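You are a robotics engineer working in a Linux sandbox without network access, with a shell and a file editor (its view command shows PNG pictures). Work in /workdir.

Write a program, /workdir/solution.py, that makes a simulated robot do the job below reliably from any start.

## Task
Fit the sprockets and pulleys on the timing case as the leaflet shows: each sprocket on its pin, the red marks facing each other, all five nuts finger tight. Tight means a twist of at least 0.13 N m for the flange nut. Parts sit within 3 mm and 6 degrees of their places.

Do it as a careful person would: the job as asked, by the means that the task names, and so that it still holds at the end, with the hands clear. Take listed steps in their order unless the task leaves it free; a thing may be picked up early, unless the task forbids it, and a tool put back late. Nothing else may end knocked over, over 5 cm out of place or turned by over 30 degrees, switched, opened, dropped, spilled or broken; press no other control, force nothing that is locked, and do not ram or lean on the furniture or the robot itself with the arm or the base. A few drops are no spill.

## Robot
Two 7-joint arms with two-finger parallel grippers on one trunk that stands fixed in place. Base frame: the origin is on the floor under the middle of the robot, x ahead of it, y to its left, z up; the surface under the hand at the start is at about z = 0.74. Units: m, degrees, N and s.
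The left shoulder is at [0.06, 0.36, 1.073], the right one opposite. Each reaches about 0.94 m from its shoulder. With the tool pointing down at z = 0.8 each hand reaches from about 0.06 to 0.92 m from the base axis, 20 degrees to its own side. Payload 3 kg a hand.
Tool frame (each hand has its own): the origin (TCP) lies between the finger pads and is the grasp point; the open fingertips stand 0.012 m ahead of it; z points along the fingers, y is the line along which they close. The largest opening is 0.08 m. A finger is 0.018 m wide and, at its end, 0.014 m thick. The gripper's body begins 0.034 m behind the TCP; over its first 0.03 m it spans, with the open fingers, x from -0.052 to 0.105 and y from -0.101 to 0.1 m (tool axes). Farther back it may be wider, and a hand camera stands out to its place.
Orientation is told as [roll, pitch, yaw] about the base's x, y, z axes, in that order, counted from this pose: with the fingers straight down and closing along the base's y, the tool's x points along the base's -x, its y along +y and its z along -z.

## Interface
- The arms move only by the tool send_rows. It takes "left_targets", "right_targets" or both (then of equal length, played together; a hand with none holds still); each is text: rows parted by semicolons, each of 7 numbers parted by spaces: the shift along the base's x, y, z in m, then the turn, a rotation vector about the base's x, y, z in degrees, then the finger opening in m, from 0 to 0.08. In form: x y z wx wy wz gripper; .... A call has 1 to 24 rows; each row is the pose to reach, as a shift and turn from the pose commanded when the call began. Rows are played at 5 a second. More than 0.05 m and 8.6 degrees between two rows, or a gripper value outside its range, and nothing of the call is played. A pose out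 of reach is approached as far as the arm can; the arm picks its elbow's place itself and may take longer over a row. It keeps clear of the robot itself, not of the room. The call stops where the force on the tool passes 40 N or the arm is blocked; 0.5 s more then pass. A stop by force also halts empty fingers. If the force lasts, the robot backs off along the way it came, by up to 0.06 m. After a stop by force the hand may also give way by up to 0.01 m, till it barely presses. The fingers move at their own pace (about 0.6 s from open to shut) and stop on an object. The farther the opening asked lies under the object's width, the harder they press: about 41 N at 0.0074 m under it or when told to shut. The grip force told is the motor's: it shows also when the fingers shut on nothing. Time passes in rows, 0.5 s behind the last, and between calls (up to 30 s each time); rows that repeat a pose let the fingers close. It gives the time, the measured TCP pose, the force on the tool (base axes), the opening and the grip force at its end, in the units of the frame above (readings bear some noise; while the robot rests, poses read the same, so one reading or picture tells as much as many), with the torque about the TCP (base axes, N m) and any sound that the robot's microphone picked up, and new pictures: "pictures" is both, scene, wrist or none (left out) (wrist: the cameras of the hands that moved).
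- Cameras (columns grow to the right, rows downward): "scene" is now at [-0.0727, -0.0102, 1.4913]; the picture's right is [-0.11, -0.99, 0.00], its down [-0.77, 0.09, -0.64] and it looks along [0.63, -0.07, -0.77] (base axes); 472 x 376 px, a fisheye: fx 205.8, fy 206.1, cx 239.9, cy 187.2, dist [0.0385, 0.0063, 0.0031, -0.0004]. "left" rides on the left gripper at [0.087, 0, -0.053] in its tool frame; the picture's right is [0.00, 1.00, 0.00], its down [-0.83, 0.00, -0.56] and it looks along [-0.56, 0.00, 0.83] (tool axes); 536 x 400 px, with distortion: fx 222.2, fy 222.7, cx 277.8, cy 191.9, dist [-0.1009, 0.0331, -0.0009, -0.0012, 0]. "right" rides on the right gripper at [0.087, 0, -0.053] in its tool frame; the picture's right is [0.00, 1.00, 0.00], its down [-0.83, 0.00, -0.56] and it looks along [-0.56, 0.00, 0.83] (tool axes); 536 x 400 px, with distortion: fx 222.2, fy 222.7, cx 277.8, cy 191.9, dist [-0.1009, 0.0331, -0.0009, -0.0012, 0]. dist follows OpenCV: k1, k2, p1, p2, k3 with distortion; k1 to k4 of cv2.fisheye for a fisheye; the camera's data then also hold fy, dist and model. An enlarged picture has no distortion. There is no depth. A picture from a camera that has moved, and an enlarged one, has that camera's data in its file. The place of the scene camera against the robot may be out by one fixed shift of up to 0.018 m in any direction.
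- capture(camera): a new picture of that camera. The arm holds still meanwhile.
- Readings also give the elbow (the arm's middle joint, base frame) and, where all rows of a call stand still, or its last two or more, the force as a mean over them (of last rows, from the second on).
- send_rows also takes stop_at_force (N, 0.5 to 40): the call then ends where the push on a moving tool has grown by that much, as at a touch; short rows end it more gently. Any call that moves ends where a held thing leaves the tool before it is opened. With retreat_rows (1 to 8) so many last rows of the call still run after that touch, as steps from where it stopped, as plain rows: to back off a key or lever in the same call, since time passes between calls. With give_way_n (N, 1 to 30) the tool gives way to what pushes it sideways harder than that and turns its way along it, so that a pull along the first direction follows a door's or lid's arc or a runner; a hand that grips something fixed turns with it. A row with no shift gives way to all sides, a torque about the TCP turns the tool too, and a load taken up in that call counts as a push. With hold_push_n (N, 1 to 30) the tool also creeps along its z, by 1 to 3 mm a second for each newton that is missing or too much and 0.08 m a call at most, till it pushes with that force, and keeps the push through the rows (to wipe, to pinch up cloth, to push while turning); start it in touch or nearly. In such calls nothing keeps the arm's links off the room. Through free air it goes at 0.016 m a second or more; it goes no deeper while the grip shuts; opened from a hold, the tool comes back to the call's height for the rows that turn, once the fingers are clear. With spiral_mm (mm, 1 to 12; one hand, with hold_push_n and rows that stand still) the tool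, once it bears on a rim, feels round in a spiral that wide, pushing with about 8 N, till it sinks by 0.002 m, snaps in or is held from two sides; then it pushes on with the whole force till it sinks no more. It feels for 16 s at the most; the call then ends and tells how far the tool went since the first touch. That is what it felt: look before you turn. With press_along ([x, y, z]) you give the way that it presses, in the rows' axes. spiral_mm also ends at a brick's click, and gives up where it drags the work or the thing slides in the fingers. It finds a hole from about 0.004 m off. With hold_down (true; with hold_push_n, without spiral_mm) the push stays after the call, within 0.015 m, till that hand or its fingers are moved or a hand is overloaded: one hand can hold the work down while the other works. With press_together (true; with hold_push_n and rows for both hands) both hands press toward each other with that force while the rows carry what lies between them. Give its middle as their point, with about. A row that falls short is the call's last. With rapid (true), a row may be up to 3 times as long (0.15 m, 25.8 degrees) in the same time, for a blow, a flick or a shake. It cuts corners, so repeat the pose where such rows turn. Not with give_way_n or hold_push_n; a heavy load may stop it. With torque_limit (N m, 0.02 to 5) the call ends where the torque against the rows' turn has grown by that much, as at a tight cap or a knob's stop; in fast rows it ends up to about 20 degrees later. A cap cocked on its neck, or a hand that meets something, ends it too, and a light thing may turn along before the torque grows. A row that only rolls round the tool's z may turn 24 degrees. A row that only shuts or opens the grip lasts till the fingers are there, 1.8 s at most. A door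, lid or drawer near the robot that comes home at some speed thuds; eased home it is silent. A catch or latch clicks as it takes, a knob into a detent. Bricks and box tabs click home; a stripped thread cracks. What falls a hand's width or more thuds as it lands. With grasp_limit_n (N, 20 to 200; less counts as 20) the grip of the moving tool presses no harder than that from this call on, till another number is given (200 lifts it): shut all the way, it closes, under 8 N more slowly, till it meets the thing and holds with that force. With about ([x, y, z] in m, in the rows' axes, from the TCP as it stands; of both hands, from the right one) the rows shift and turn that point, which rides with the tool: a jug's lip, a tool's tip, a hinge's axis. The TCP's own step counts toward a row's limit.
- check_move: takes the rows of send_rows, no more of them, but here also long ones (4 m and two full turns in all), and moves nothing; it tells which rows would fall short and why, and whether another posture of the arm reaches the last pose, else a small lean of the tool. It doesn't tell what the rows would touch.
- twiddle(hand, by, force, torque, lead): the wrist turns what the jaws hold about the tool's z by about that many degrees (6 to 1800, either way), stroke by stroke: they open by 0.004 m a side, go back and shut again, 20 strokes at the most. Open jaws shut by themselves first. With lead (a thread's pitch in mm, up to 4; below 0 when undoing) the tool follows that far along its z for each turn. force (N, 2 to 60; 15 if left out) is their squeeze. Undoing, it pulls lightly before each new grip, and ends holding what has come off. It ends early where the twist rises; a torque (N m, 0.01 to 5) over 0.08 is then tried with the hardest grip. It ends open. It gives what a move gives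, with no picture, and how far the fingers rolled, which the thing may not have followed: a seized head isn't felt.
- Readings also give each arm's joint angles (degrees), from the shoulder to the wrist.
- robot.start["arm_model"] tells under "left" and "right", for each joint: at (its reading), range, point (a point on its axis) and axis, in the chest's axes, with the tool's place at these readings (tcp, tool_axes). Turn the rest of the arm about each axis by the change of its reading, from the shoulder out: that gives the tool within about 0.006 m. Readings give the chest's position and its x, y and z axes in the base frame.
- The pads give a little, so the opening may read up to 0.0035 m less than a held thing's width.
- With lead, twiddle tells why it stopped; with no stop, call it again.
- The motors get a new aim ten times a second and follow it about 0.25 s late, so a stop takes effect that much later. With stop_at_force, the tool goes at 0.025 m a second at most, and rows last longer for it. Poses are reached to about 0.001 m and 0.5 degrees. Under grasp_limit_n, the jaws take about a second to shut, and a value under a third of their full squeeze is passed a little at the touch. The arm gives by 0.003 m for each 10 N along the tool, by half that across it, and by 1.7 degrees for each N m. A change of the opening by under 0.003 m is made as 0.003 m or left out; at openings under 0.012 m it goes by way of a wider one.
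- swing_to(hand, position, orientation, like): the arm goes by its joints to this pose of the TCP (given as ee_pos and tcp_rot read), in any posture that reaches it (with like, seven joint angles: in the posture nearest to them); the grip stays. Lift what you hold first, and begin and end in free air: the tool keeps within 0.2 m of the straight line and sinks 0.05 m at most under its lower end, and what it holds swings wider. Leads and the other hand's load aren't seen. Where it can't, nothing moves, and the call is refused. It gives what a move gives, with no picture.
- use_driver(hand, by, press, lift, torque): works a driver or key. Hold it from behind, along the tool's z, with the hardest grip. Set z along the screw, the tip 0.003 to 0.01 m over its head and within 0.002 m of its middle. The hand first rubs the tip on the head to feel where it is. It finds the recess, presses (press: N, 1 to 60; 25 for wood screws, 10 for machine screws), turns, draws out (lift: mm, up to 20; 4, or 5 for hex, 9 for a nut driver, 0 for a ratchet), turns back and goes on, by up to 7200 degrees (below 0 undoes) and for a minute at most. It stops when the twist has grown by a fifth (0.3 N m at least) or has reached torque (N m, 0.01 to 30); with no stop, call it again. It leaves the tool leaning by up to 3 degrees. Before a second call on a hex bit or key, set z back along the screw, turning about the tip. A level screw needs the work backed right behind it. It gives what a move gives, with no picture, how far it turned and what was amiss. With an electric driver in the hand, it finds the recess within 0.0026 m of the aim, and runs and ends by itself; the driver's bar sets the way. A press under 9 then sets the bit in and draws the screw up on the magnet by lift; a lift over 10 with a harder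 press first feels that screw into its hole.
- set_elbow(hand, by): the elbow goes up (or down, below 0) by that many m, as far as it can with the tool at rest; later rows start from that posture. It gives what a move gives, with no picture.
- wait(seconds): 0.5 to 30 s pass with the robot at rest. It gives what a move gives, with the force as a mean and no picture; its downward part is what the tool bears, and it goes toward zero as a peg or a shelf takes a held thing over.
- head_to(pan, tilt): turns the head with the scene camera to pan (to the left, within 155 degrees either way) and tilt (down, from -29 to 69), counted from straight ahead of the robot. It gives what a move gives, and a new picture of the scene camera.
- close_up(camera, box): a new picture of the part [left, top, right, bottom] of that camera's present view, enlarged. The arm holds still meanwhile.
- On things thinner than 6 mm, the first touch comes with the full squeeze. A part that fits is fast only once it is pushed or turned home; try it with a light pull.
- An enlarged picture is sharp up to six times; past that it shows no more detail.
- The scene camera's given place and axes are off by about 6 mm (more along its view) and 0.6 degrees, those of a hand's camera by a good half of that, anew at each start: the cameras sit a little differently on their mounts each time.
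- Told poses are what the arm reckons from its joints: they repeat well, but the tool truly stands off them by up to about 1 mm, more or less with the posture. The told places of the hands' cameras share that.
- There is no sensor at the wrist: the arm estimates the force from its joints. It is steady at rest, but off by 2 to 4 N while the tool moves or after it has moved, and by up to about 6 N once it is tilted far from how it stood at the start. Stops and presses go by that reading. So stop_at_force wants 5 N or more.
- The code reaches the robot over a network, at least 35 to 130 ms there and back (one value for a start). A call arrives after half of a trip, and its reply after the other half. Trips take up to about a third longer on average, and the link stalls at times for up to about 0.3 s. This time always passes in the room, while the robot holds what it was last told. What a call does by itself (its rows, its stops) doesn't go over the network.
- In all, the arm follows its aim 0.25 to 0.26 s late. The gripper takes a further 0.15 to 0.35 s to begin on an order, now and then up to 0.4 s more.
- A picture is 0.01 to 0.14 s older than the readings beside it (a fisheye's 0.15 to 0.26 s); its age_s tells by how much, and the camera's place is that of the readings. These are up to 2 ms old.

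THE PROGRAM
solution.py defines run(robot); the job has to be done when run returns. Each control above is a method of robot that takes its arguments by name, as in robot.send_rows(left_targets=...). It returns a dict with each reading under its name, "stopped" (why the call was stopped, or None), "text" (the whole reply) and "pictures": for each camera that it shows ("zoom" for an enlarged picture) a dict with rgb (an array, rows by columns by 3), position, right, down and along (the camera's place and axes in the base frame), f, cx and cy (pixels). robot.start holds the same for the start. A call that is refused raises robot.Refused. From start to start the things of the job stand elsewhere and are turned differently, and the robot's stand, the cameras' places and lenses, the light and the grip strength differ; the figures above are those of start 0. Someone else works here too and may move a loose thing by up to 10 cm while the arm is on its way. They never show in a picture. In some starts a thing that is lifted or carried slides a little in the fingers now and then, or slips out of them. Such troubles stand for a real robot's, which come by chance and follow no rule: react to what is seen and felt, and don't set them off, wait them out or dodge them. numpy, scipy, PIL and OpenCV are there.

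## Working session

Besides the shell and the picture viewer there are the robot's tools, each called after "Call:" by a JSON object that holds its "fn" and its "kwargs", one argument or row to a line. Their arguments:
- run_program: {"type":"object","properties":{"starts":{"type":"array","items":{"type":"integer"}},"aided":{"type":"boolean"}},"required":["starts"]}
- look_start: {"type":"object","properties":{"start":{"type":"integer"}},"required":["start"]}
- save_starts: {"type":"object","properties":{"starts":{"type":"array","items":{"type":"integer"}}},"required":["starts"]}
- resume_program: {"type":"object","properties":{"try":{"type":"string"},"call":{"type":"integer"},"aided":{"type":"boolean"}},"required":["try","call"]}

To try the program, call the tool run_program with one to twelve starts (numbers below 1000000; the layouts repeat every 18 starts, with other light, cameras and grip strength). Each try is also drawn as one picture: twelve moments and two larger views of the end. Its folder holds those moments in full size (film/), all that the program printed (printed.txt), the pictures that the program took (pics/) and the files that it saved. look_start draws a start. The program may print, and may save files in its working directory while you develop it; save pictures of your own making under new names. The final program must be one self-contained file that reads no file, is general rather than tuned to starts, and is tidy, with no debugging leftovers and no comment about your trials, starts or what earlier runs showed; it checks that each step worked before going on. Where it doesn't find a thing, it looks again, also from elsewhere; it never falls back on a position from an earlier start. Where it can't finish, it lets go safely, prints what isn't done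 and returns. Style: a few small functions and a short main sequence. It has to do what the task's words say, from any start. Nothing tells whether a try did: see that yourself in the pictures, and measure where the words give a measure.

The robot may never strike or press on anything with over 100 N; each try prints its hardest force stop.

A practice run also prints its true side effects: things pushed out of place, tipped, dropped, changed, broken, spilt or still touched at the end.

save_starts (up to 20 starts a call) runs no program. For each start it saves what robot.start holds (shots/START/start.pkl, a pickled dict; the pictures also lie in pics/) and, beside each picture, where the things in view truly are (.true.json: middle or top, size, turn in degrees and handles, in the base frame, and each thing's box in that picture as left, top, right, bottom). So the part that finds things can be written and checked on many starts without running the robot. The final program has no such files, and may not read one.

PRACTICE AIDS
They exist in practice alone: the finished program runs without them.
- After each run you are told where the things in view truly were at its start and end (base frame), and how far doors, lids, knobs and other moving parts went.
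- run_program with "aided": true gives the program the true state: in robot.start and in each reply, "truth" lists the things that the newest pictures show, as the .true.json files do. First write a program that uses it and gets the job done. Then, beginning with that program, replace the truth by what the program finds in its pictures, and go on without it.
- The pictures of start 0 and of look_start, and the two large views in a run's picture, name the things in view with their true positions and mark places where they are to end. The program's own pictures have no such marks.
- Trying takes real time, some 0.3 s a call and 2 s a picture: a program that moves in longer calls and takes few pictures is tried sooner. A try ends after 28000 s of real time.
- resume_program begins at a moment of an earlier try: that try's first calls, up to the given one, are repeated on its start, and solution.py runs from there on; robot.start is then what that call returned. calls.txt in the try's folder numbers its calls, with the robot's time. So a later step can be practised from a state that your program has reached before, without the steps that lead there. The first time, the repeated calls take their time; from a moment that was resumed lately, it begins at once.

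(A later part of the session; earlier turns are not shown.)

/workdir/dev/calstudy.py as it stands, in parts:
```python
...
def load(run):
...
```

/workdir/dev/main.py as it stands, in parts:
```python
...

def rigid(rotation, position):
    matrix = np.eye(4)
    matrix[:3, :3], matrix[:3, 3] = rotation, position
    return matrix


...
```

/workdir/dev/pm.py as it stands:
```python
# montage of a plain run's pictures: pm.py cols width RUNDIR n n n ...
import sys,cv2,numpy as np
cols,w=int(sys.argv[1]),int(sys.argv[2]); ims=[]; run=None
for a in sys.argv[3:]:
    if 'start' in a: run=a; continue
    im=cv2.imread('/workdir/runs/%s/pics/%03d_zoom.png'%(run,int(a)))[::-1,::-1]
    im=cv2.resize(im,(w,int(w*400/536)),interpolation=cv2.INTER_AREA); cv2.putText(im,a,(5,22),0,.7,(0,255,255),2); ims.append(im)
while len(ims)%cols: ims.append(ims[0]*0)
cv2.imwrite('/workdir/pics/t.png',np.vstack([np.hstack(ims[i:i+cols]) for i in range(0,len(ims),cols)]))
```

```bash
cd /workdir && sed -n 760,1301p solution.py
```

```text
        return sum(seat.kind is kind and seat not in self.fitted for seat in SEATS)

    def sightings(self, chart):
        """(kind, score, point, eye) wherever a chart shows something like a part that is still wanted."""
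        cv2.fillConvexPoly(chart.layers['table'], map_cells(self.rim), 1)
        for kind in filter(self.wanted, KINDS):
            z, reach = self.case[2] + kind.level, max(kind.radius + 3, 10)
            score = chart.likeness(kind, z) * ramp(chart.ring('table', reach + 2, reach + 16, z), .05, .25)
            for value, xy in peaks(score * ramp(chart.ring('seen', 0, reach, z), .85, 1), 0.4):
                on_plate = depth_in(self.rim, chart.lifted(xy, z + PLATE)) > 0
                yield kind, value, chart.lifted(xy, z + PLATE * on_plate), chart.eye
            for value, xy in peaks(chart.likeness(kind, z + DISH), 0.45) if kind in (WASHER, NUT) else ():
                if self.in_dish(chart.lifted(xy, z + DISH)):
                    yield kind, value + 0.1, chart.lifted(xy, z + DISH), chart.eye

    def doubt(self, kind, point, eye):
        """How much speaks against a sighting: it is off the table, on or behind a sizeable thing, or it misled."""
        x, y, radius, top, _ = np.transpose(self.columns())
        start = 0.04 if point[2] > self.case[2] + DISH + kind.level - 1 else -0.03
        sight = point + np.linspace(start, 0.25, 60)[:, None, None] * (eye - point)
        telling = (sight[..., 2] < top) & (radius > 0.75 * kind.radius)
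        gap = (np.hypot(sight[..., 0] - x, sight[..., 1] - y) - radius)[telling].min(initial=99)
        screened = any(depth_in(polygon, spot) > -3 for polygon in self.tall for spot in (point, sight[-1, 0]))
        barred = gap < 1 or depth_in(self.top, point) < 8 or screened
        misses = sum(k is kind and np.hypot(*(pose[:2] - point[:2])) < 12 for k, pose in self.misses)
        return 9 if barred else 0.45 * ramp(gap, 12, 6) + 0.25 * misses

    def find_parts(self, views):
        """Take the best sightings of each kind, as many as are still to be fitted; large parts first."""
        self.loose, sightings = [], [sighting for view in views for sighting in self.sightings(Chart(view))]
        for kind in KINDS:
            for _ in range(self.wanted(kind)):
                rated = [(value - self.doubt(kind, point, eye), tuple(point)) for k, value, point, eye in sightings
                         if k is kind and all(np.hypot(*(point - p.pose[:3])[:2]) > 16 for p in self.loose)]
                value, point = max(rated, default=(0, None))
                if value > 0.35:
                    self.loose.append(Part(kind, np.r_[point[:2], self.heights(kind, np.array(point))[0], 0, 0]))

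    def heights(self, kind, point):
        """The heights at which a loose part may lie there, the likelier first."""
        if self.in_dish(point):
            return self.case[2] + np.array([DISH, DISH + 7])
        depth = depth_in(self.rim, point)
        ups = [PLATE] * (depth > 0) + [REST] * (depth <= 0 and kind in DISCS) + [0] * (depth < 15)
        return self.case[2] + np.array(ups + [PLATE] * (-15 < depth <= 0))

    def postures(self, part):
        """The ways in which a part that was sighted there may stand or lie."""
        return [Part(kind, np.r_[part.pose[:2], z, yaw, 0])
                for kind in KINDS + FALLEN if kind.name == part.kind.name for z in self.heights(kind, part.pose)
                for yaw in range(0, 180 if kind is LYING_PIN else 360 if kind is LYING_NUT else 1, 30)]

    def free_spots(self):
        """A few clear places on the table; first those that both arms reach with ease."""
        obstacles = self.obstacles()
        rated = [(min(np.hypot(*(obstacles[:, :2] - (x, y)).T).min(), depth_in(self.top, (x, y)), 110)
                  - 0.06 * abs(y) - 0.06 * abs(x - 480), x, y)
                 for x, y in product(range(390, 640, 20), range(-400, 401, 20))]
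        return spread([np.array([x, y, self.case[2], 0, 0]) for _, x, y in sorted(rated, reverse=True)], 4)

    def ways_out(self, part):
        """Poses a little way from a part, first those with the most room. A lying pin goes along its axis."""
        obstacles = self.obstacles(part)
        obstacles = obstacles[obstacles[:, 2] > self.floor(part.pose) + 2]
        turns = range(0, 360, 180 if part.kind is LYING_PIN else 45)
        goals = [chain(part.pose, (25 * np.cos(a), 25 * np.sin(a), 0, 0, 0)) for a in np.radians(turns)]
        return sorted(goals, key=lambda goal: -np.hypot(*(obstacles - goal[:3]).T[:2]).min())[:3]

    def hidden(self, part, eye, obstacles):
        """How much of a part's height the obstacles hide from eye."""
        x, y, z = eye - part.pose[:3]
        toward = frame([*part.pose[:3], np.degrees(np.arctan2(y, x)), 0])
        along, aside, up = (apply(np.linalg.inv(toward), obstacles) - (part.kind.radius, 0, 0)).T
        between = (along > 0) & (along < np.hypot(x, y)) & (abs(aside) < part.kind.radius + 3)
        return (up - along * z / np.hypot(x, y))[between].max(initial=0)

    def route(self, hand, goal):
        """Waypoints to goal that keep within the arm's reach, and go round the front of the tall things."""
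        start, front = hand.pose, self.walls[:, 0].min(initial=750) - 150
        room = min(clearance(start, 80, self.walls), clearance(goal, 80, self.walls), 12) - 1

        def faults(stops):
            poses = [pose for a, b in zip([start] + stops, stops + [goal]) for pose in steps(a, b, 25)]
            return sum((hand.slack(pose) < 0) + 5 * (clearance(pose, 80, self.walls) < room) for pose in poses)

        routes = ([], [np.r_[start[:3], goal[3:]]], [np.r_[goal[:3], start[3:]]],
                  [np.r_[min(pose[0], front), pose[1:4], 0] for pose in (start, goal)])
        return min(routes, key=faults) if faults([]) else []

    def viewpoints(self, hand, part, yaw):
        """Poses, well apart, from which a hand's camera sees a part; near that yaw if it can be."""
        obstacles, height, rated = self.obstacles(part), TRAVEL - part.pose[2], []
        for turn, tilt in product(range(-180, 181, 30), (0, -20, -35)):
            pose = chain(np.r_[part.pose[:3], yaw + turn], (height * np.tan(np.radians(tilt)), 0, height, 0, tilt))
            if hand.slack(pose) > 0 and clearance(pose, 80, self.walls) > 12:
                eye = (tool_frame(pose) @ hand.mount)[:3, 3]
                rated.append((self.hidden(part, eye, obstacles) + abs(turn) / 30 + abs(tilt) / 5, *eye[:2], *pose))
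        return [row[2:] for row in spread(np.array(sorted(rated)).reshape(-1, 8)[:, 1:], 3)]

    def case_viewpoints(self, hand):
        """Poses all round one spot, which show how the camera sits; then over each stud, which show the case's turn."""
        for x, height, turn, tilt in ((-50, 200, 0, 20), (-50, 135, 85, 0), (-70, 200, 40, -20), (-70, 135, 0, -20),
                                      (-50, 200, -45, 0), (-50, 135, -95, 0)):
            pose = chain(self.case, (x, -60, height, 0, tilt))
            yield np.r_[pose[:3], hand.bearing(pose) + np.sign(hand.shoulder[1]) * turn, tilt]
        for pose in (chain(self.case, seat.pose) for seat in SEATS if seat.kind is NUT):
            yield from self.viewpoints(hand, Part(NUT, pose), hand.bearing(pose))[:1]


# ------------------------------------------------------------------ choosing a grasp

# take and put are the grasps at the start and at the end; the fingers open by spare beyond the side's width.
Grip = namedtuple('Grip', 'side spare take put')
# seat is None where the part only goes to a better place on the table.
Plan = namedtuple('Plan', 'hand part grip goal seat')
TURNS = np.arange(-540, 541, 2.5)
# Stances of the hand, as (tilt, offset, aside). Where it stands aside, one finger sweeps the part to the other.
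OFFSETS = (0, 4, -4, 6.5, -6.5)
AWKWARD = [*product((0,), OFFSETS), *product((-12, -22, -30, 22, 35, 46), (0,))]
STRETCHED = [(-30, -4), (-36, -4)]
CRAMPED = list(product((-4, -32, -34), (4, -4), (0, 28, -28)))


def carrying_grips(kind, all_tips, stances):
    """Grips that keep the part level. A disc is let fall the last bit, to keep the hand off the table."""
    grips = []
    for side, tips, stance in product(kind.sides, all_tips, stances):
        fall = (5 if stance[0] >= -30 else 10) * (kind in DISCS)
        take, put = finger_grasp(tips, *stance), finger_grasp(tips + fall, *stance[:2])
        grips += [Grip(side, spare, take, put) for spare in (side.spare, 4)]
    return grips


def tipping_grips(kind):
    """Grips that take a fallen part with the hand leaning one way and set it down leaning the other."""
    grips = []
    for start, end in ((-31, 53), (50, -34)) if kind is LYING_PIN else ((-31, 45), (45, -31)):
        take = finger_grasp(kind.tips[0], start, 4.5 * np.sign(start) * (kind is LYING_PIN))
        middle = apply(frame([0, 0, 0, 0, end - start]), (0, 0, kind.height / 2) - take[:3])
        put = np.r_[-middle[:2], max(kind.radius - middle[2], finger_grasp(0.5, end, 0)[2]), 0, end]
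        side = Side(kind.sides[0].width, 180 * (start < 0), 360) if kind is LYING_NUT else kind.sides[0]
        grips.append(Grip(side, 7, take, put))
    return grips


def dragging_grips(kind):
    """Shut fingertips on the top of a part."""
    grasps = [finger_grasp(kind.height, 0, offset) for offset in OFFSETS]
    return [Grip(Side(0), 0, grasp, grasp) for grasp in grasps]


def merits(hand, pose, grasp, side, spare, obstacles, floor):
    """How good each of the TURNS of a grasp is for a part at pose."""
    values = np.full(len(TURNS), -np.inf)
    follows = (TURNS % 180 == 0) | (abs(pose[4]) < 6 or side.width == 0)
    for i in np.flatnonzero(((TURNS - side.turn) % side.period == 0) & follows):
        at = holding(pose, grasp + (0, 0, 0, TURNS[i], 0))
        slack = hand.slack(at) if abs(at[3] - hand.bearing(at)) < 220 else -1
        if slack > 0 and lowest_point(at) > floor + 3:
            room = min(clearance(at, side.width + spare + 2 * aside, obstacles) for aside in {0, abs(grasp[1])})
            if room > 0.7:
                values[i] = 2 * min(room, 5) + room / 10 + min(slack, 25) / 5 - abs(at[3] - hand.bearing(at)) / 50
    return values


def best_plan(bench, hands, part, goal, seat, grips):
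    """The best way to take a part with one of the grips, and to put it at goal; None if there is none."""
    kind, obstacles, best, best_merit = part.kind, bench.obstacles(part), None, -np.inf
    for hand, grip in product(hands, grips):
        take = merits(hand, part.pose, grip.take, grip.side, grip.spare, obstacles, bench.case[2])
        if take.max() == -np.inf:
            continue
        side = Side(grip.side.width, 0, 360 if seat and kind is PIN else 10)
        put = merits(hand, goal, grip.put, side, min(grip.spare + 1, 5), obstacles, bench.case[2])
        merit = take[:, None] + put - abs(goal[3] + TURNS - part.pose[3] - TURNS[:, None]) / 200
        merit += grip.spare / 2 - abs(grip.take) @ (1 / 4, 1 / 10, 0, 0, 1 / 8) + 4 * (grip.side is kind.sides[0])
        if seat and kind in KEYED or grip.side.width == 0:
            merit[(TURNS - TURNS[:, None]) % 360 != 0] = -np.inf
        elif kind in FALLEN and grip.take[4] == grip.put[4]:  # lay it so that it is easy to tip up
            merit -= abs(wrap(TURNS - TURNS[:, None] - 180)) / 30
        i, j = np.unravel_index(merit.argmax(), merit.shape)
        if merit[i, j] > best_merit:
            turn, best_merit = np.array([0, 0, 0, TURNS[i], 0]), merit[i, j]
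            best = Plan(hand, part, grip._replace(take=grip.take + turn, put=grip.put + turn),
                        goal + (0, 0, 0, TURNS[j] - TURNS[i], 0), seat)
    return best


def options(bench, part, seat):
    """(goal, seat, grips) for what can be done with a part, the most direct first."""
    kind = part.kind
    if kind not in FALLEN and part.pose[4] == 0:
        yield chain(bench.case, seat.pose), seat, carrying_grips(kind, kind.tips[:1], [(0, -3 * (kind is PIN))])
    spots = bench.free_spots()
    if kind in FALLEN:
        yield from ((spot, None, tipping_grips(kind)) for spot in spots + [part.pose])
    choices = [carrying_grips(kind, kind.tips, AWKWARD) + carrying_grips(kind, kind.tips[:1], STRETCHED)]
    if bench.in_dish(part.pose):
        choices.append(carrying_grips(kind, [min(9.5, kind.height - 3.5)], AWKWARD))
    if kind.name == NUT.name:
        choices.append(carrying_grips(kind, kind.tips[:1], CRAMPED))
    yield from ((spot, None, grips) for grips in choices for spot in spots[:2])
    if part.pose[2] < bench.floor(part.pose) + 13:
        yield from ((goal, None, dragging_grips(kind)) for goal in bench.ways_out(part))


def make_plan(bench, hands, part, seat):
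    plans = (best_plan(bench, hands, part, *option) for option in options(bench, part, seat))
    return next((plan for plan in plans if plan), None)


# ------------------------------------------------------------------ the work

class Fitter:
    """The two hands at the bench."""

    def __init__(self, robot):
        self.robot, self.bench, self.surveys = robot, Bench(), 0
        self.hands = [Hand(robot, side) for side in ('left', 'right')]
        self.busy, self.approached = self.hands[0], None

    def travel(self, hand, goal, rest=0):
        """Rise, and go to a pose over the table."""
        if hand.pose[2] < TRAVEL - 4:
            hand.go(at_height(hand.pose, TRAVEL), stride=25)
        for stop in self.bench.route(hand, goal):
            hand.go(stop)
        hand.go(goal, rest=rest)

    def park(self, hand):
        """Take a hand out of the way, and undo the drift of its elbow, which winds the shoulder up to its stops."""
        goal = np.array([350, hand.shoulder[1] * 1.5, OVERVIEW, 0, 0])
        try:
            if np.linalg.norm(hand.pose[:3] - goal[:3]) > 10:
                self.travel(hand, goal)
        except OutOfReach:
            hand.swing(goal)
        if abs(hand.joints[2]) > 10:
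            with suppress(self.robot.Refused):
                hand.swing(goal)

    def use(self, hand):
        """Get the other hand out of this one's way."""
        for other in self.hands:
            if other is not hand:
                self.park(other)
        self.busy = hand
        return hand

    def overview(self):
        """Pictures of the whole table, from somewhat different places each time."""
        shift_x, shift_y = ((0, 0), (35, 50), (-60, -50))[self.surveys % 3]
        self.surveys, views = self.surveys + 1, []
        for hand in sorted(self.hands, key=lambda h: h.pose[2]):
            own, side = [], np.sign(self.use(hand).shoulder[1])
            for x, y in ((420, 145), (690, 145), (690, 445), (420, 445)):
                self.travel(hand, np.array([x + shift_x, side * y + shift_y, OVERVIEW, 0, 0]), rest=1)
                own.append(hand.look())
            maps = (view.from_above() for view in own)
            hand.table_tint = np.median(np.vstack([tint(image)[seen & (abs(MAP_Y) < 500)] for image, seen in maps]), 0)
            views += own
        return views

    def survey(self, views=None):
        views = views or self.overview()
        self.bench.map_furniture(views)
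        self.bench.find_parts(views)

    def calibrate(self, hand):
        """Measure where the case is and how the camera sits on the hand."""
        def mount(values):
            return hand.told_mount @ rigid(Rotation.from_rotvec(values[8:], degrees=True).as_matrix(), values[5:8])

        def place(values, view):
            return np.linalg.inv(view.tool @ mount(values)) @ frame(values[:5])

        views, values = [], np.r_[self.bench.case, np.zeros(6)]
        for pose in self.bench.case_viewpoints(self.use(hand)):
            with suppress(OutOfReach):
                self.travel(hand, pose, rest=3)
            views.append(hand.look())
        for _ in range(6):
            before = values
            values, share = align(views, CASE, place, before, (5, 5, 2, 1, 0, 3, 3, 3, .4, .4, .4), search=(12, 12))
            if share > 0.5 and abs(values - before).max() < 1:
                hand.mount, hand.case = mount(values), values[:5]
                return True
        return False

    def prepare(self):
        """Find the case, calibrate both cameras on it and find the parts."""
        for hand in self.hands:
            hand.go(at_height(hand.pose, OVERVIEW))
        for _ in range(3):
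            views = self.overview()
            self.bench.case = find_case(views)
            if self.bench.case is not None:
                self.bench.map_furniture(views)
                if all(self.calibrate(hand) for hand in self.hands[::-1]):
                    self.bench.case = np.mean([hand.case for hand in self.hands], 0)
                    return self.survey(views)
        raise Trouble('the timing case is not to be made out')

    def locate(self, hand, part, yaw, guesses, expected, doubt, search=(0, 0)):
        """The guess that the camera bears out, made exact. If it is faint or unexpected, looks from elsewhere too."""
        views, shift = [], (0, 0, hand.case[2] - self.bench.case[2], 0, 0)
        guesses = [Part(kind, pose + shift) for kind, pose in guesses]
        for pose in self.bench.viewpoints(hand, part, yaw):
            self.travel(self.use(hand), pose, rest=3)
            views = views[-1:] + [hand.look(part.pose[:3] + (0, 0, part.kind.height / 2), part.kind.radius + 24)]
            share, found = best_fit(views, guesses, doubt, search)
            if share < 0.55 and len(views) > 1 and any(search):
                propped_share, propped = best_fit(views, leanings(guesses), (9, 9, 4, 25, 10), search)
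                if propped_share > max(share, 0.4) + 0.1 and (share < 0.4 or abs(propped.pose[4]) > 4):
                    return propped
            if share > 0.4 and len(views) > 1 or share > 0.55 and expected(found):
                return found
        return None

    def examine(self, hand, part, yaw):
        """Have a close look at a loose part, and note how it truly lies."""
        found = self.locate(hand, part, yaw, self.bench.postures(part), lambda p: p.kind not in FALLEN,
                            (9, 9, 0, 10, 0), (18, 18))
        if found is None:
            self.bench.misses.append(part)
            raise Trouble('it is not where it was seen')
        self.bench.loose = [found if other is part else other for other in self.bench.loose]
        return found

    def inspect(self, seat):
        """The part on this seat, home or not; None if there is none."""
        if seat is not self.approached:
            return None
        hand, kind = self.busy, seat.kind
        home = Part(kind, at_height(chain(hand.case, seat.pose), self.bench.case[2] + seat.pose[2]))
        guesses = [Part(kind, home.pose + (0, 0, up, 0, 0)) for up in range(0, seat.entry - seat.pose[2] + 1, 5)]
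        return self.locate(hand, home, hand.pose[3], guesses, lambda p: self.is_home(p, seat), (.7, .7, 2.5, 5, 0))

    def is_home(self, part, seat):
        error = part.pose - chain(self.busy.case, seat.pose)
        return abs(error[2]) < 5 and (part.kind not in KEYED or abs(wrap(error[3])) < 6)

    def choose(self, seat):
        """Look at the loose parts for this seat, the nearest first, until there is a plan for one."""
        if abs(self.busy.joints[2]) > 70:
            self.park(self.busy)
        bench, goal = self.bench, chain(self.bench.case, seat.pose)
        parts = [part for part in bench.loose if part.kind.name == seat.kind.name]
        for part in sorted(parts, key=lambda p: np.hypot(*(p.pose - goal)[:2])):
            plan = make_plan(bench, self.hands, part, seat)
            hand = plan.hand if plan else min(self.hands, key=lambda h: np.linalg.norm(h.shoulder - part.pose[:3]))
            part = self.examine(hand, part, holding(part.pose, plan.grip.take)[3] if plan else hand.bearing(part.pose))
            plan = make_plan(bench, self.hands, part, seat)
            if plan and plan.hand is not hand:
                part = self.examine(plan.hand, part, holding(part.pose, plan.grip.take)[3])
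                plan = make_plan(bench, [plan.hand], part, seat)
            if plan:
                return plan
        raise Trouble('none can be gripped where it is' if parts else 'none is to be seen')

    def reach(self, plan):
        """Bring the fingers down round the part, or onto it. Returns how much higher than planned they are."""
        hand, (kind, pose), grip = self.use(plan.hand), plan.part, plan.grip
        goal = holding(pose, grip.take)
        hand.jaws = min(80, grip.side.width + grip.spare + 2 * abs(grip.take[1]))
        self.travel(hand, at_height(goal, TRAVEL))
        hand.settle(at_height(goal, goal[2] + kind.height - min(kind.tips) + 5 + abs(pose[4]) / 4))
        hand.move(goal, stride=5, rest=2, stop_at_force=10)
        self.bench.fumbles = np.vstack([self.bench.fumbles, hand.fingertips()])
        if hand.pose[2] > goal[2] + (5 if grip.side.width else 9):
            raise Trouble('the fingers met something on the way down')
        if hand.pose[2] > goal[2] + 0.6:
            hand.move(at_height(goal, hand.pose[2] + 0.2), rest=1)
        return hand.pose[2] - goal[2]

    def pick(self, plan):
        hand, grasp = plan.hand, plan.grip.take * (1, 0, 1, 1, 1) + (0, 0, self.reach(plan), 0, 0)
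        self.approached = None
        if hand.set_jaws(0) or not -4 < hand.opening - plan.grip.side.width < 2.5:
            raise Trouble('the fingers did not get hold of it')
        hand.load, self.bench.fumbles = (plan.part.kind, grasp), NOTHING
        self.bench.loose = [part for part in self.bench.loose if part is not plan.part]
        hand.go(at_height(hand.pose, TRAVEL), stride=20)

    def drag(self, plan):
        """Draw a part that the fingers can't get round out of its corner, with their tips pressed on it."""
        hand = plan.hand
        self.reach(plan)
        hand.play([hand.pose] * 8, hold_push_n=7)
        hand.move(at_height(holding(plan.goal, plan.grip.put), hand.pose[2]), stride=2, hold_push_n=7)
        hand.go(at_height(hand.pose, TRAVEL), stride=20)
        self.bench.loose = [p._replace(pose=plan.goal) if p is plan.part else p for p in self.bench.loose]
        self.bench.fumbles = NOTHING

    def held(self, hand):
        """The grasp that the hand has of its load now."""
        kind, grasp = hand.load
        if hand.opening < 3:
            raise Trouble('it slipped out of the fingers')
        middle = apply(hand.tool @ np.linalg.inv(grasp_frame(grasp)), (0, 0, kind.height / 2))
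        view, doubt = hand.look(middle, kind.radius + 14), (1, .3, .5, 3 * (kind.key is not None), 1)
        seen, share = max((align([view], kind.solids, in_hand, grasp + (0, 0, slid, 0, 0), doubt, search=(0, 3))
                           for slid in (0, 4, 8)), key=lambda fit: fit[1] - abs(fit[0] - grasp) @ (.06, 0, .01, 0, 0))
        if kind in KEYED and seen[2] > grasp[2] + 2:  # what has slid down may have turned as well
            seen = best_turn([view], kind.solids[kind.key], in_hand, seen, range(-12, 13))
            seen, _ = align([view], kind.solids, in_hand, seen, doubt)
        return np.r_[seen[:4], grasp[4]] if share > 0.3 else grasp

    def insert(self, plan):
        """Lower the load onto its seat as far as it goes, feeling round wherever it catches."""
        hand, seat = plan.hand, plan.seat
        self.approached = seat
        pose = np.r_[chain(hand.case, seat.pose)[:3], plan.goal[3:]]
        self.travel(hand, at_height(holding(pose, hand.load[1]), TRAVEL), rest=2)
        grasp = self.held(hand)
        goal = holding(pose, grasp)
        entry = goal[2] + seat.entry - seat.pose[2]
        home = entry - 1.3 if seat.kind is NUT else goal[2] + max(0, 12 - grasp[2]) * (seat.kind is WASHER)
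        hand.settle(at_height(goal, entry + 4))
        for _ in range(3):
            hand.move(at_height(goal, home - 2), stride=5, rest=1, stop_at_force=8 if seat.kind is NUT else 14)
            caught = hand.pose[2]
            if caught < home + 1.7 and seat.kind is not NUT:
                break
            hand.play([hand.pose] * 2, hold_push_n=8, spiral_mm=3)
            goal[:2] = hand.pose[:2]
            if seat.kind is NUT or hand.pose[2] > caught - 1.5:
                break
        if hand.pose[2] > max(entry - 3.5, home + 3.5):
            raise Trouble('it does not go on')

    def resists(self, hand):
        """Whether the nut stays put when the shut jaws turn on, so that its flats force them apart."""
        step, narrowest = np.array([0, 0, 0, -5, 0]), np.inf
        if hand.slack(hand.pose + 16 * step) < 0:
            hand.go(hand.pose - 16 * step)
        hand.set_jaws(0)
        for _ in range(16):
            hand.move(hand.pose + step, rest=1)
            narrowest = min(narrowest, hand.opening)
            if 15 < narrowest < min(17.6, hand.opening - 0.9):
                return True
        return False

    def tighten(self, hand):
        hand.load = None
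        for _ in range(5):
            hand.twiddle()
            if self.resists(hand):
                return
        raise Trouble('it does not come tight')

    def release(self, hand):
        hand.load = None
        hand.move(at_height(hand.pose, hand.pose[2] + 0.4), rest=1)
        hand.set_jaws(min(80, hand.opening + 7))
        hand.go(at_height(hand.pose, max(hand.pose[2], TRAVEL)), stride=20)

    def set_down(self, hand, spot, grasp):
        """Put the hand's load on the table."""
        kind, goal = hand.load[0], holding(spot, grasp)
        self.travel(hand, at_height(goal, TRAVEL))
        hand.go(at_height(goal, goal[2] + 14), stride=25)
        hand.move(at_height(goal, goal[2] - 3), stride=2, rest=1, stop_at_force=6)
        self.release(hand)
        self.bench.loose.append(Part(kind, spot))

    def let_go(self):
        """Empty the hand, putting what it still holds on a free spot."""
        hand = self.busy
        with suppress(Trouble, self.robot.Refused):
            if hand.load and hand.opening > 3:
                spot, grasp = self.bench.free_spots()[0], hand.load[1]
                self.set_down(hand, spot + (0, 0, 0, hand.bearing(spot) - grasp[3], 0), grasp)
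        with suppress(Trouble, self.robot.Refused):
            self.release(hand)
            self.park(hand)

    def fetch(self, seat, started):
        """Take up a part for this seat. One that is badly placed is first moved, or stood up."""
        for _ in range(6):
            plan = make_plan(self.bench, [self.busy], started, seat) if started else self.choose(seat)
            if plan is None:
                break
            if plan.grip.side.width == 0:
                self.drag(plan)
                continue
            self.pick(plan)
            if plan.seat:
                return plan
            self.set_down(plan.hand, plan.goal, plan.grip.put)
            started = None
        raise Trouble('no good grip of it is to be had')

    def attempt(self, seat, started):
        """Put a part on this seat. started is the one that is on it already without being home, if any."""
        if started and seat.kind is NUT:
            plan = make_plan(self.bench, [self.busy], started, seat)
            if plan is None or plan.seat is None:
                raise Trouble('the fingers do not get round it')
            self.reach(plan)
        else:
            plan = self.fetch(seat, started)
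            self.insert(plan)
        if seat.kind is NUT:
            self.tighten(plan.hand)
        self.release(plan.hand)

    def fit(self, seat):
        """Work on a seat until the camera shows its part home; after trouble, go on from how things stand."""
        started, completed = None, False
        for count in range(9):
            try:
                if count:
                    started = self.inspect(seat)
                    if started and completed and self.is_home(started, seat):
                        self.bench.fitted.append(seat)
                        return
                    if started is None:
                        self.survey()
                completed = False
                self.attempt(seat, started)
                completed = True
            except (Trouble, self.robot.Refused) as trouble:
                print(f'{seat.kind.name} at the {seat.where} stud: {trouble}')
                self.let_go()
        raise Trouble('too many attempts')


def run(robot):
    fitter = Fitter(robot)
    try:
        fitter.prepare()
        for seat in SEATS:
            fitter.fit(seat)
    except (Trouble, robot.Refused) as trouble:
        fitter.let_go()
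        missing = [f'{seat.kind.name} ({seat.where})' for seat in SEATS if seat not in fitter.bench.fitted]
        print(f'Stopped: {trouble}. Not fitted: {", ".join(missing)}.')
    for hand in fitter.hands:
        with suppress(Trouble, robot.Refused):
            fitter.park(hand)
```

```bash
cd /workdir && cat > dev/whichpic.py <<'EOF'
# list a run's zoom pictures that show a given base point near their middle
import sys, json, glob, numpy as np
run = sys.argv[1]; p = np.array([float(v) for v in sys.argv[2:5]])
out = []
for f in sorted(glob.glob(f'/workdir/runs/{run}/pics/*_zoom.json')):
    c = json.load(open(f))
    d = p - np.array(c['position'])
    x, y, z = d @ np.array(c['right']), d @ np.array(c['down']), d @ np.array(c['along'])
    if z <= 0: continue
    u, v = c['f']*x/z + c['cx'], c['f']*y/z + c['cy']
    import cv2
    h, w = cv2.imread(f.replace('.json', '.png')).shape[:2]
    if 0.15*w < u < 0.85*w and 0.15*h < v < 0.85*h and c['f']/z > 2000:
        out.append(f.split('/')[-1][:3])
print(run, p, ' '.join(out))
EOF
python3 dev/whichpic.py 051_start261 0.553 0.163 0.809
python3 dev/whichpic.py 051_start263 0.553 0.163 0.809
python3 dev/whichpic.py 051_start268 0.603 0.163 0.809
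python3 dev/whichpic.py 051_start268 0.619 0.163 0.768
python3 dev/whichpic.py 051_start271 0.651 0.063 0.768
```

```text
051_start261 [0.553 0.163 0.809] 030 045 065 070 171 208 453
051_start263 [0.553 0.163 0.809] 031 046 066 071 076 158 166 201 417
051_start268 [0.603 0.163 0.809] 031 066 071 177 213 428
051_start268 [0.619 0.163 0.768] 031 044 066 071 074 130 177 213 268 428
051_start271 [0.651 0.063 0.768] 074 120 163 208 219 384 522
```

```bash
cd /workdir && python3 dev/pm.py 3 500 051_start261 453 051_start263 417 051_start268 428 74 130 051_start271 74
```

```text
(no output)
```

View /workdir/pics/t.png

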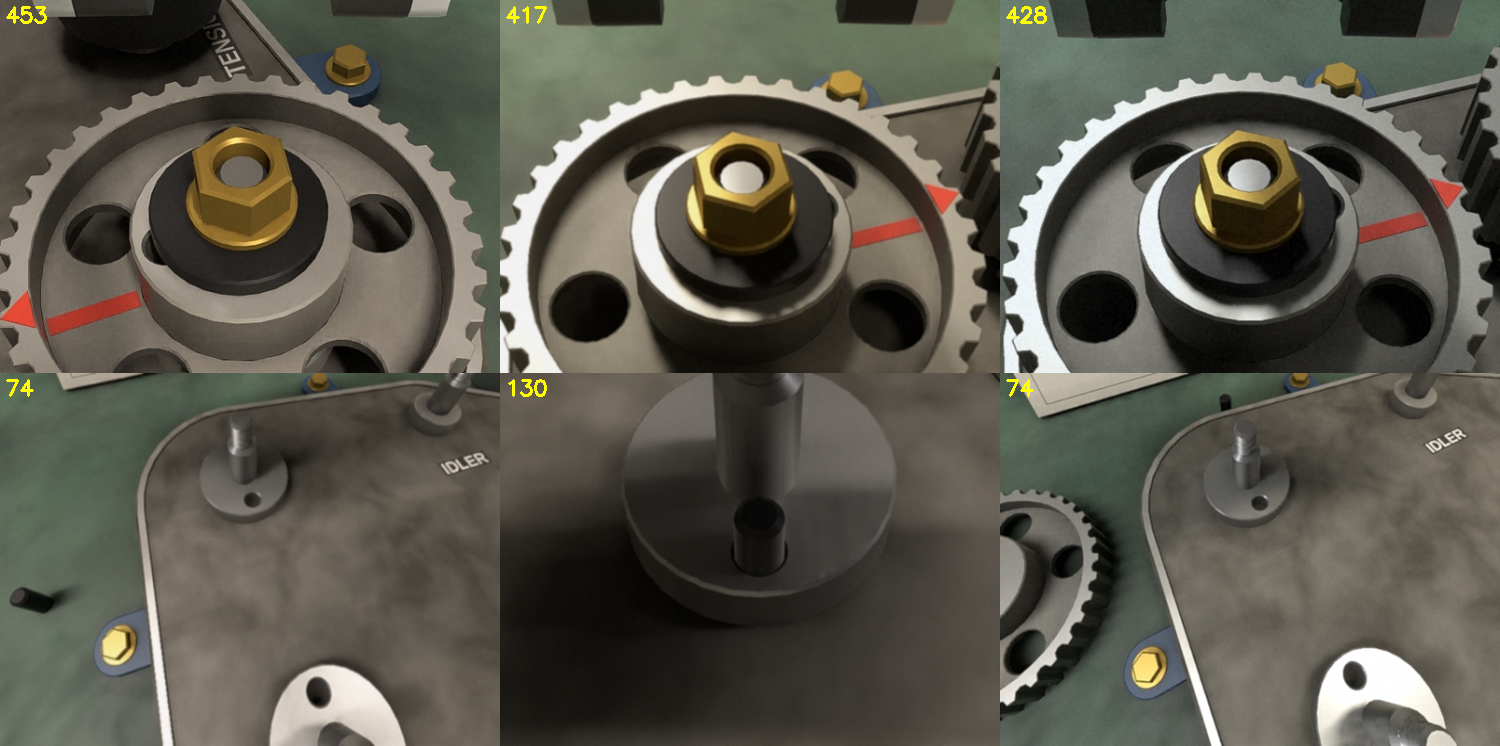

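```bash
cd /workdir && ls runs/051_start271/pics | grep zoom.png | sed -n 28,50p | tr '\n' ' '; echo; python3 - <<'EOF'
import json,glob,numpy as np
for f in sorted(glob.glob('/workdir/runs/051_start271/pics/*_zoom.json')):
    n=int(f.split('/')[-1][:3])
    if 76<n<170:
        c=json.load(open(f)); d=np.array([0.651,0.063,0.768])-np.array(c['position'])
        x,y,z=d@np.array(c['right']),d@np.array(c['down']),d@np.array(c['along'])
        print(n, round(c['f']*x/z+c['cx']), round(c['f']*y/z+c['cy']), round(c['f']/z))
EOF
```

```text
078_zoom.png 081_zoom.png 083_zoom.png 086_zoom.png 104_zoom.png 112_zoom.png 120_zoom.png 123_zoom.png 132_zoom.png 144_zoom.png 148_zoom.png 156_zoom.png 163_zoom.png 166_zoom.png 177_zoom.png 189_zoom.png 191_zoom.png 200_zoom.png 208_zoom.png 210_zoom.png 219_zoom.png 226_zoom.png 230_zoom.png 
78 890 -68 3211
81 573 291 1895
83 530 55 2766
86 259 -350 8351
104 557 1031 3433
112 283 -209 6081
120 281 208 6312
123 -3116 -56 7493
132 293 -745 8051
144 286 -352 8360
148 -17 321 2251
156 272 59 1734
163 273 151 2395
166 22 566 1340
```

```bash
cd /workdir && python3 dev/pm.py 2 600 051_start271 120 163; grep -n -i "force\|stopp" runs/051_start260/calls.txt | head; grep -n -i "force\|stopp" runs/051_start269/calls.txt | head
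```

```text
(no output)
```

View /workdir/pics/t.png

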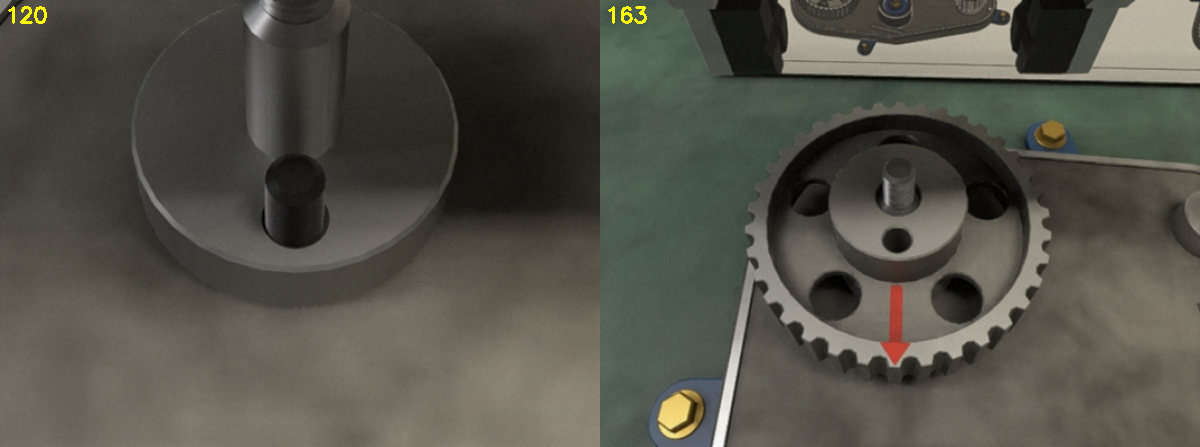

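```bash
cd /workdir && cat dev/mkresume.py; echo ------; cat dev/build.sh; echo ------; ls dev; echo -----; head -30 dev/resume.py 2>/dev/null | cut -c1-220; echo -----; python3 - <<'EOF'
for s in (260,269):
    rows=[l.split() for l in open(f'/workdir/runs/051_start{s}/calls.txt')]
    t0=0; out=[]
    for r in rows:
        try: n,t=int(r[0]),float(r[1])
        except: continue
        if r[3]=='twiddle' or t-t0>7: out.append(f'{n}:{r[3][:4]}:{t-t0:.0f}')
        t0=t
    print(s,' '.join(out))
EOF
```

```text
# mkresume.py RUN first last : dev build that goes on with seats first..last-1 of a plain run
from replay import *
import base64,zlib
run,first,last=sys.argv[1],int(sys.argv[2]),int(sys.argv[3]); F=setup(run); st=dict(F.robot.start)
st['pictures']={k:{**v,'rgb':np.zeros_like(v['rgb'])} for k,v in st['pictures'].items()}
blob=base64.b64encode(zlib.compress(pickle.dumps((st,{h.side:(h.mount,h.case) for h in F.hands})))).decode()
open('resume.py','w').write('''

import base64 as _b, zlib as _z
_ST, _CAL = _pk.loads(_z.decompress(_b.b64decode(%r)))
class _Resumed:
    start = _ST
    def __init__(s, r): s._r = r
    def __getattr__(s, k): return getattr(s._r, k)
def experiment(robot):
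    fitter = Fitter(_Resumed(robot)); r = robot.wait(seconds=0.5); _S['n'] = 9
    for h in fitter.hands: h.read(r); h.aim = h.tool; h.mount, h.case = _CAL[h.side]; h.jaws = h.opening
    fitter.bench.case = np.mean([h.case for h in fitter.hands], 0); fitter.bench.fitted = list(SEATS[:%d])
    for h in fitter.hands: fitter.park(h)
    fitter.survey()
    try:
        for seat in SEATS[%d:%d]: fitter.fit(seat)
    except Trouble as t: log('FAILED', t)
'''%(blob,first,first,last))
------
#!/bin/bash
cd /workdir/dev; cat main.py hooks.py "$@" > ../solution.py; python3 -m pyflakes main.py 2>/dev/null; python3 -m py_compile ../solution.py
------
__pycache__
base0.py
base1.py
build.sh
cal.py
calstudy.py
camyaw.py
col.py
det.py
det2.py
det3.py
drop.py
dropcam.py
e1.py
ed.py
err.py
exp.py
exp2.py
exp3.py
fp.py
h1.py
h2.py
h3.py
home.py
hooks.py
jj.py
leaf.py
limit.py
m1.py
m2.py
m3.py
m4.py
m5.py
main.py
main_v1.py
main_v10.py
main_v11.py
main_v2.py
main_v3.py
main_v4.py
main_v5.py
main_v6.py
main_v7.py
main_v8.py
main_v9.py
margin.py
margin2.py
mem.py
metro.py
mkresume.py
mont.py
mos.py
off1.py
off2.py
off3.py
off4.py
off5.py
ov.py
pins.py
play.py
pm.py
r1.py
r2.py
r3.py
r4.py
r5.py
r6.py
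r7.py
redo.py
replay.py
resume.py
seats.py
short.py
short0.py
st.py
story.py
surv.py
t1.py
t2.py
t3.py
t4.py
t5.py
t6.py
tr.sh
truth.py
tw.py
tw2.py
twoview.py
unused.py
upto2.py
vis.py
whichpic.py
-----


import base64 as _b, zlib as _z
_ST, _CAL = _pk.loads(_z.decompress(_b.b64decode('eJzt1Wt0XWWZAOAkTaDlplwnQJUqXkppY9KG0IK6swiygZACZWAQqeEkOckJTXNCcjJNgUpZWGqZg4jsilRREMXFLBdXUcrMcLJEQIECQoXhost2AKVFKRWqjkVmn1tIKS3+mDXDj+f5ke79fe93e/f39iytXrluYkXBkmhqdt
class _Resumed:
    start = _ST
    def __init__(s, r): s._r = r
    def __getattr__(s, k): return getattr(s._r, k)
def experiment(robot):
    fitter = Fitter(_Resumed(robot)); r = robot.wait(seconds=0.5); _S['n'] = 9
    for h in fitter.hands: h.read(r); h.aim = h.tool; h.mount, h.case = _CAL[h.side]; h.jaws = h.opening
    fitter.bench.case = np.mean([h.case for h in fitter.hands], 0); fitter.bench.fitted = list(SEATS[:6])
    for h in fitter.hands: fitter.park(h)
    fitter.survey()
    try:
        for seat in SEATS[6:7]: fitter.fit(seat)
    except Trouble as t: log('FAILED', t)
-----
260 69:send:16 265:twid:50 283:twid:49 302:twid:55 324:twid:50 342:twid:50 361:twid:55 383:twid:51 401:twid:50 420:twid:47 447:twid:50 465:twid:49 484:twid:79 523:twid:51 541:twid:49 560:twid:54
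269 47:send:7 70:send:19 81:send:7 272:send:32 274:send:32 282:send:15 284:send:16 308:twid:51 326:twid:49 345:twid:55 368:send:12 369:twid:50 387:twid:49 406:twid:55 424:send:25 440:twid:50 458:twid:50 477:twid:47 508:twid:50 526:twid:49 545:twid:47 571:twid:51 589:twid:49 608:twid:47
```

```bash
cd /workdir && cat > dev/spy.py <<'EOF'


import traceback as _tb
_plain_run = run
class _Spy:
    def __init__(s, r): s._r, s.n = r, 0
    def __getattr__(s, k):
        f = getattr(s._r, k)
        if k in ('start', 'Refused'): return f
        def call(**a):
            r = f(**a); s.n += 1
            stop = r.get('stopped')
            where = '>'.join(x.name for x in _tb.extract_stack()[-7:-1])
            if k == 'twiddle':
                print(s.n, 'TWIDDLE', stop, '|', ' '.join(l for l in r['text'].splitlines() if 'twi' in l or 'roll' in l or 'turn' in l)[:330])
            elif stop:
                side = 'left' if 'left_targets' in a else 'right'
                print(s.n, where, {x: v for x, v in a.items() if 'targets' not in x}, stop[:150], r[side + '_ee_pos'], r[side + '_force'])
            return r
        return call
def run(robot):
    _plain_run(_Spy(robot))
EOF
cat dev/main_v11.py dev/spy.py > solution.py && python3 -m py_compile solution.py && echo ok
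```

```text
ok
```

Call:
{"fn": "run_program", "kwargs": {
  "starts": [260,269]
}}

```text
start 260: the program ran to its end; ended at 1569 s after 571 calls; force stops 0; side effects: none; picture: runs/052_start260/film.png
truly, at the start (base frame, m): drive pin middle [0.608, 0.493, 0.752], turned 178.0 degrees; cam sprocket middle [0.445, 0.122, 0.755], turned -73.0 degrees; sprocket washer middle [0.768, 0.308, 0.756], turned -116.0 degrees; drive pin middle [0.747, 0.126, 0.752], turned -88.0 degrees; cam sprocket middle [0.601, 0.214, 0.755], turned -83.0 degrees; sprocket washer middle [0.743, 0.257, 0.756], turned -116.0 degrees; crank sprocket middle [0.645, -0.412, 0.753], turned 94.0 degrees; belt guide middle [0.676, -0.288, 0.756], turned -102.0 degrees; idler pulley middle [0.709, -0.181, 0.753], turned 55.0 degrees; tensioner pulley middle [0.56, -0.418, 0.753], turned 65.0 degrees; flange nut middle [0.39, -0.381, 0.746], turned -123.0 degrees; flange nut middle [0.817, -0.426, 0.746], turned 131.0 degrees; flange nut middle [0.765, -0.399, 0.746], turned -74.0 degrees; flange nut middle [0.41, -0.05, 0.746], turned -93.0 degrees; flange nut middle [0.554, -0.507, 0.746], turned -39.0 degrees; guide rest middle [0.676, -0.288, 0.747], turned -102.0 degrees
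truly, at the end (base frame, m): drive pin middle [0.569, 0.063, 0.768], turned -12.0 degrees; cam sprocket middle [0.553, 0.063, 0.783], turned 1.0 degrees; sprocket washer middle [0.553, 0.063, 0.8], turned -135.0 degrees; drive pin middle [0.651, 0.063, 0.768], turned -81.0 degrees; cam sprocket middle [0.667, 0.063, 0.783], turned -178.0 degrees; sprocket washer middle [0.668, 0.063, 0.8], turned -66.0 degrees; crank sprocket middle [0.61, -0.162, 0.781], turned -87.0 degrees; belt guide middle [0.61, -0.161, 0.796], turned -83.0 degrees; idler pulley middle [0.676, -0.067, 0.781], turned 55.0 degrees; tensioner pulley middle [0.544, -0.054, 0.781], turned 105.0 degrees; flange nut middle [0.553, 0.063, 0.809], turned -129.0 degrees; flange nut middle [0.676, -0.067, 0.801], turned -130.0 degrees; flange nut middle [0.61, -0.162, 0.804], turned -87.0 degrees; flange nut middle [0.667, 0.063, 0.809], turned -129.0 degrees; flange nut middle [0.544, -0.054, 0.801], turned 0.0 degrees; pin rack middle [0.55, 0.345, 0.748], turned -90.0 degrees
ose to the torque asked for | fingers rolled: 584.0 stopped: the twist at the wrist rose to the torque asked for
326 run>run>fit>attempt>insert>play {'hold_push_n': 8, 'spiral_mm': 3} stopped in row 2 (right hand): it sank and bears again, or is held from two sides; the commanded pose is now the measured one [0.5539, 0.0649, 0.8277] [0.5, 1.2, -0.8]
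327 TWIDDLE None | fingers rolled: 720.0
345 TWIDDLE None | fingers rolled: 720.0
364 TWIDDLE the twist at the wrist rose to the torque asked for | fingers rolled: 594.0 stopped: the twist at the wrist rose to the torque asked for
386 run>fit>attempt>insert>move>play {'stop_at_force': 8} stopped in row 3 (right hand): the force on the tool changed by as much as was asked; the commanded pose now lies on the row's line, as far along as t [0.6114, -0.1608, 0.8229] [-0.6, -0.4, 0.0]
387 run>run>fit>attempt>insert>play {'hold_push_n': 8, 'spiral_mm': 3} stopped in row 2 (right hand): it sank and bears again, or is held from two sides; the commanded pose is now the measured one [0.6113, -0.1609, 0.8229] [0.7, 0.2, -1.2]
388 TWIDDLE None | fingers rolled: 720.0
406 TWIDDLE None | fingers rolled: 720.0
425 TWIDDLE the twist at the wrist rose to the torque asked for | fingers rolled: 542.0 stopped: the twist at the wrist rose to the torque asked for
452 run>fit>attempt>insert>move>play {'stop_at_force': 8} stopped in row 3 (right hand): the force on the tool changed by as much as was asked; the commanded pose now lies on the row's line, as far along as t [0.5447, -0.053, 0.8191] [0.0, 0.2, -1.4]
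453 run>run>fit>attempt>insert>play {'hold_push_n': 8, 'spiral_mm': 3} stopped in row 2 (right hand): it sank and bears again, or is held from two sides; the commanded pose is now the measured one [0.5446, -0.0531, 0.819] [0.2, 0.6, -2.1]
454 TWIDDLE None | fingers rolled: 720.0
472 TWIDDLE None | fingers rolled: 720.0
491 TWIDDLE the twist at the wrist rose to the torque asked for | fingers rolled: 610.0 stopped: the twist at the wrist rose to the torque asked for
518 run>run>fit>attempt>insert>play {'hold_push_n': 8, 'spiral_mm': 3} stopped in row 2 (right hand): it sank and bears again, or is held from two sides; the commanded pose is now the measured one [0.6752, -0.0663, 0.8187] [-0.5, 1.1, -1.7]
519 TWIDDLE None | fingers rolled: 720.0
537 TWIDDLE None | fingers rolled: 720.0
556 TWIDDLE the twist at the wrist rose to the torque asked for | fingers rolled: 588.0 stopped: the twist at the wrist rose to the torque asked for

start 269: the program ran to its end; ended at 1830 s after 644 calls; force stops 0; side effects: none; picture: runs/052_start269/film.png
truly, at the start (base frame, m): drive pin middle [0.612, 0.426, 0.752], turned -122.0 degrees; cam sprocket middle [0.473, 0.224, 0.755], turned 90.0 degrees; sprocket washer middle [0.745, 0.414, 0.756], turned -96.0 degrees; drive pin middle [0.74, 0.533, 0.752], turned -93.0 degrees; cam sprocket middle [0.7, 0.227, 0.755], turned -56.0 degrees; sprocket washer middle [0.739, 0.359, 0.756], turned -96.0 degrees; crank sprocket middle [0.631, -0.221, 0.753], turned -13.0 degrees; belt guide middle [0.729, -0.387, 0.756], turned -95.0 degrees; idler pulley middle [0.543, -0.353, 0.753], turned 67.0 degrees; tensioner pulley middle [0.912, -0.291, 0.753], turned -59.0 degrees; flange nut middle [0.689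, -0.158, 0.746], turned 175.0 degrees; flange nut middle [0.492, -0.091, 0.746], turned -162.0 degrees; flange nut middle [0.724, -0.494, 0.746], turned 120.0 degrees; flange nut middle [0.731, 0.002, 0.746], turned 77.0 degrees; flange nut middle [0.61, -0.312, 0.746], turned -87.0 degrees; pin rack middle [0.55, 0.395, 0.748], turned -90.0 degrees
truly, at the end (base frame, m): drive pin middle [0.651, 0.113, 0.768], turned -123.0 degrees; cam sprocket middle [0.553, 0.113, 0.783], turned -2.0 degrees; sprocket washer middle [0.554, 0.113, 0.8], turned -126.0 degrees; drive pin middle [0.569, 0.113, 0.768], turned 75.0 degrees; cam sprocket middle [0.667, 0.113, 0.783], turned -179.0 degrees; sprocket washer middle [0.667, 0.113, 0.8], turned -166.0 degrees; crank sprocket middle [0.61, -0.112, 0.781], turned -88.0 degrees; belt guide middle [0.61, -0.113, 0.796], turned -75.0 degrees; idler pulley middle [0.676, -0.018, 0.781], turned 96.0 degrees; tensioner pulley middle [0.544, -0.004, 0.781], turned -8.0 degrees; flange nut middle [0.553, 0.113, 0.809], turned 55.0 degrees; flange nut middle [0.667, 0.113, 0.809], turned 165.0 degrees; flange nut middle [0.676, -0.017, 0.801], turned 180.0 degrees; flange nut middle [0.61, -0.112, 0.804], turned 84.0 degrees; flange nut middle [0.544, -0.004, 0.801], turned -50.0 degrees; pin rack middle [0.55, 0.395, 0.748], turned -90.0 degrees
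rist rose to the torque asked for | fingers rolled: 574.0 stopped: the twist at the wrist rose to the torque asked for
399 run>run>fit>attempt>insert>play {'hold_push_n': 8, 'spiral_mm': 3} stopped in row 2 (right hand): it sank and bears again, or is held from two sides; the commanded pose is now the measured one [0.5528, 0.1121, 0.8273] [-1.1, 2.1, 1.2]
400 TWIDDLE None | fingers rolled: 720.0
418 TWIDDLE None | fingers rolled: 720.0
437 TWIDDLE the twist at the wrist rose to the torque asked for | fingers rolled: 594.0 stopped: the twist at the wrist rose to the torque asked for
462 run>fit>attempt>insert>move>play {'stop_at_force': 8} stopped in row 3 (left hand): the force on the tool changed by as much as was asked; the commanded pose now lies on the row's line, as far along as th [0.6094, -0.1134, 0.8235] [1.2, 0.5, 0.0]
463 run>run>fit>attempt>insert>play {'hold_push_n': 8, 'spiral_mm': 3} stopped in row 2 (left hand): it sank and bears again, or is held from two sides; the commanded pose is now the measured one [0.6093, -0.1134, 0.8234] [0.8, 0.7, 0.7]
464 TWIDDLE None | fingers rolled: 720.0
483 TWIDDLE None | fingers rolled: 720.0
502 TWIDDLE the twist at the wrist rose to the torque asked for | fingers rolled: 598.0 stopped: the twist at the wrist rose to the torque asked for
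526 run>fit>attempt>insert>move>play {'stop_at_force': 8} stopped in row 3 (right hand): the force on the tool changed by as much as was asked; the commanded pose now lies on the row's line, as far along as t [0.5434, -0.005, 0.8185] [-1.4, 0.6, 2.1]
527 run>run>fit>attempt>insert>play {'hold_push_n': 8, 'spiral_mm': 3} stopped in row 2 (right hand): it sank and bears again, or is held from two sides; the commanded pose is now the measured one [0.5433, -0.005, 0.8185] [-1.3, 1.1, 1.6]
528 TWIDDLE None | fingers rolled: 720.0
546 TWIDDLE None | fingers rolled: 720.0
565 TWIDDLE the twist at the wrist rose to the torque asked for | fingers rolled: 552.0 stopped: the twist at the wrist rose to the torque asked for
591 run>run>fit>attempt>insert>play {'hold_push_n': 8, 'spiral_mm': 3} stopped in row 2 (right hand): it sank and bears again, or is held from two sides; the commanded pose is now the measured one [0.6767, -0.017, 0.8187] [-0.5, 0.8, 0.1]
592 TWIDDLE None | fingers rolled: 720.0
610 TWIDDLE None | fingers rolled: 720.0
629 TWIDDLE the twist at the wrist rose to the torque asked for | fingers rolled: 542.0 stopped: the twist at the wrist rose to the torque asked for
```

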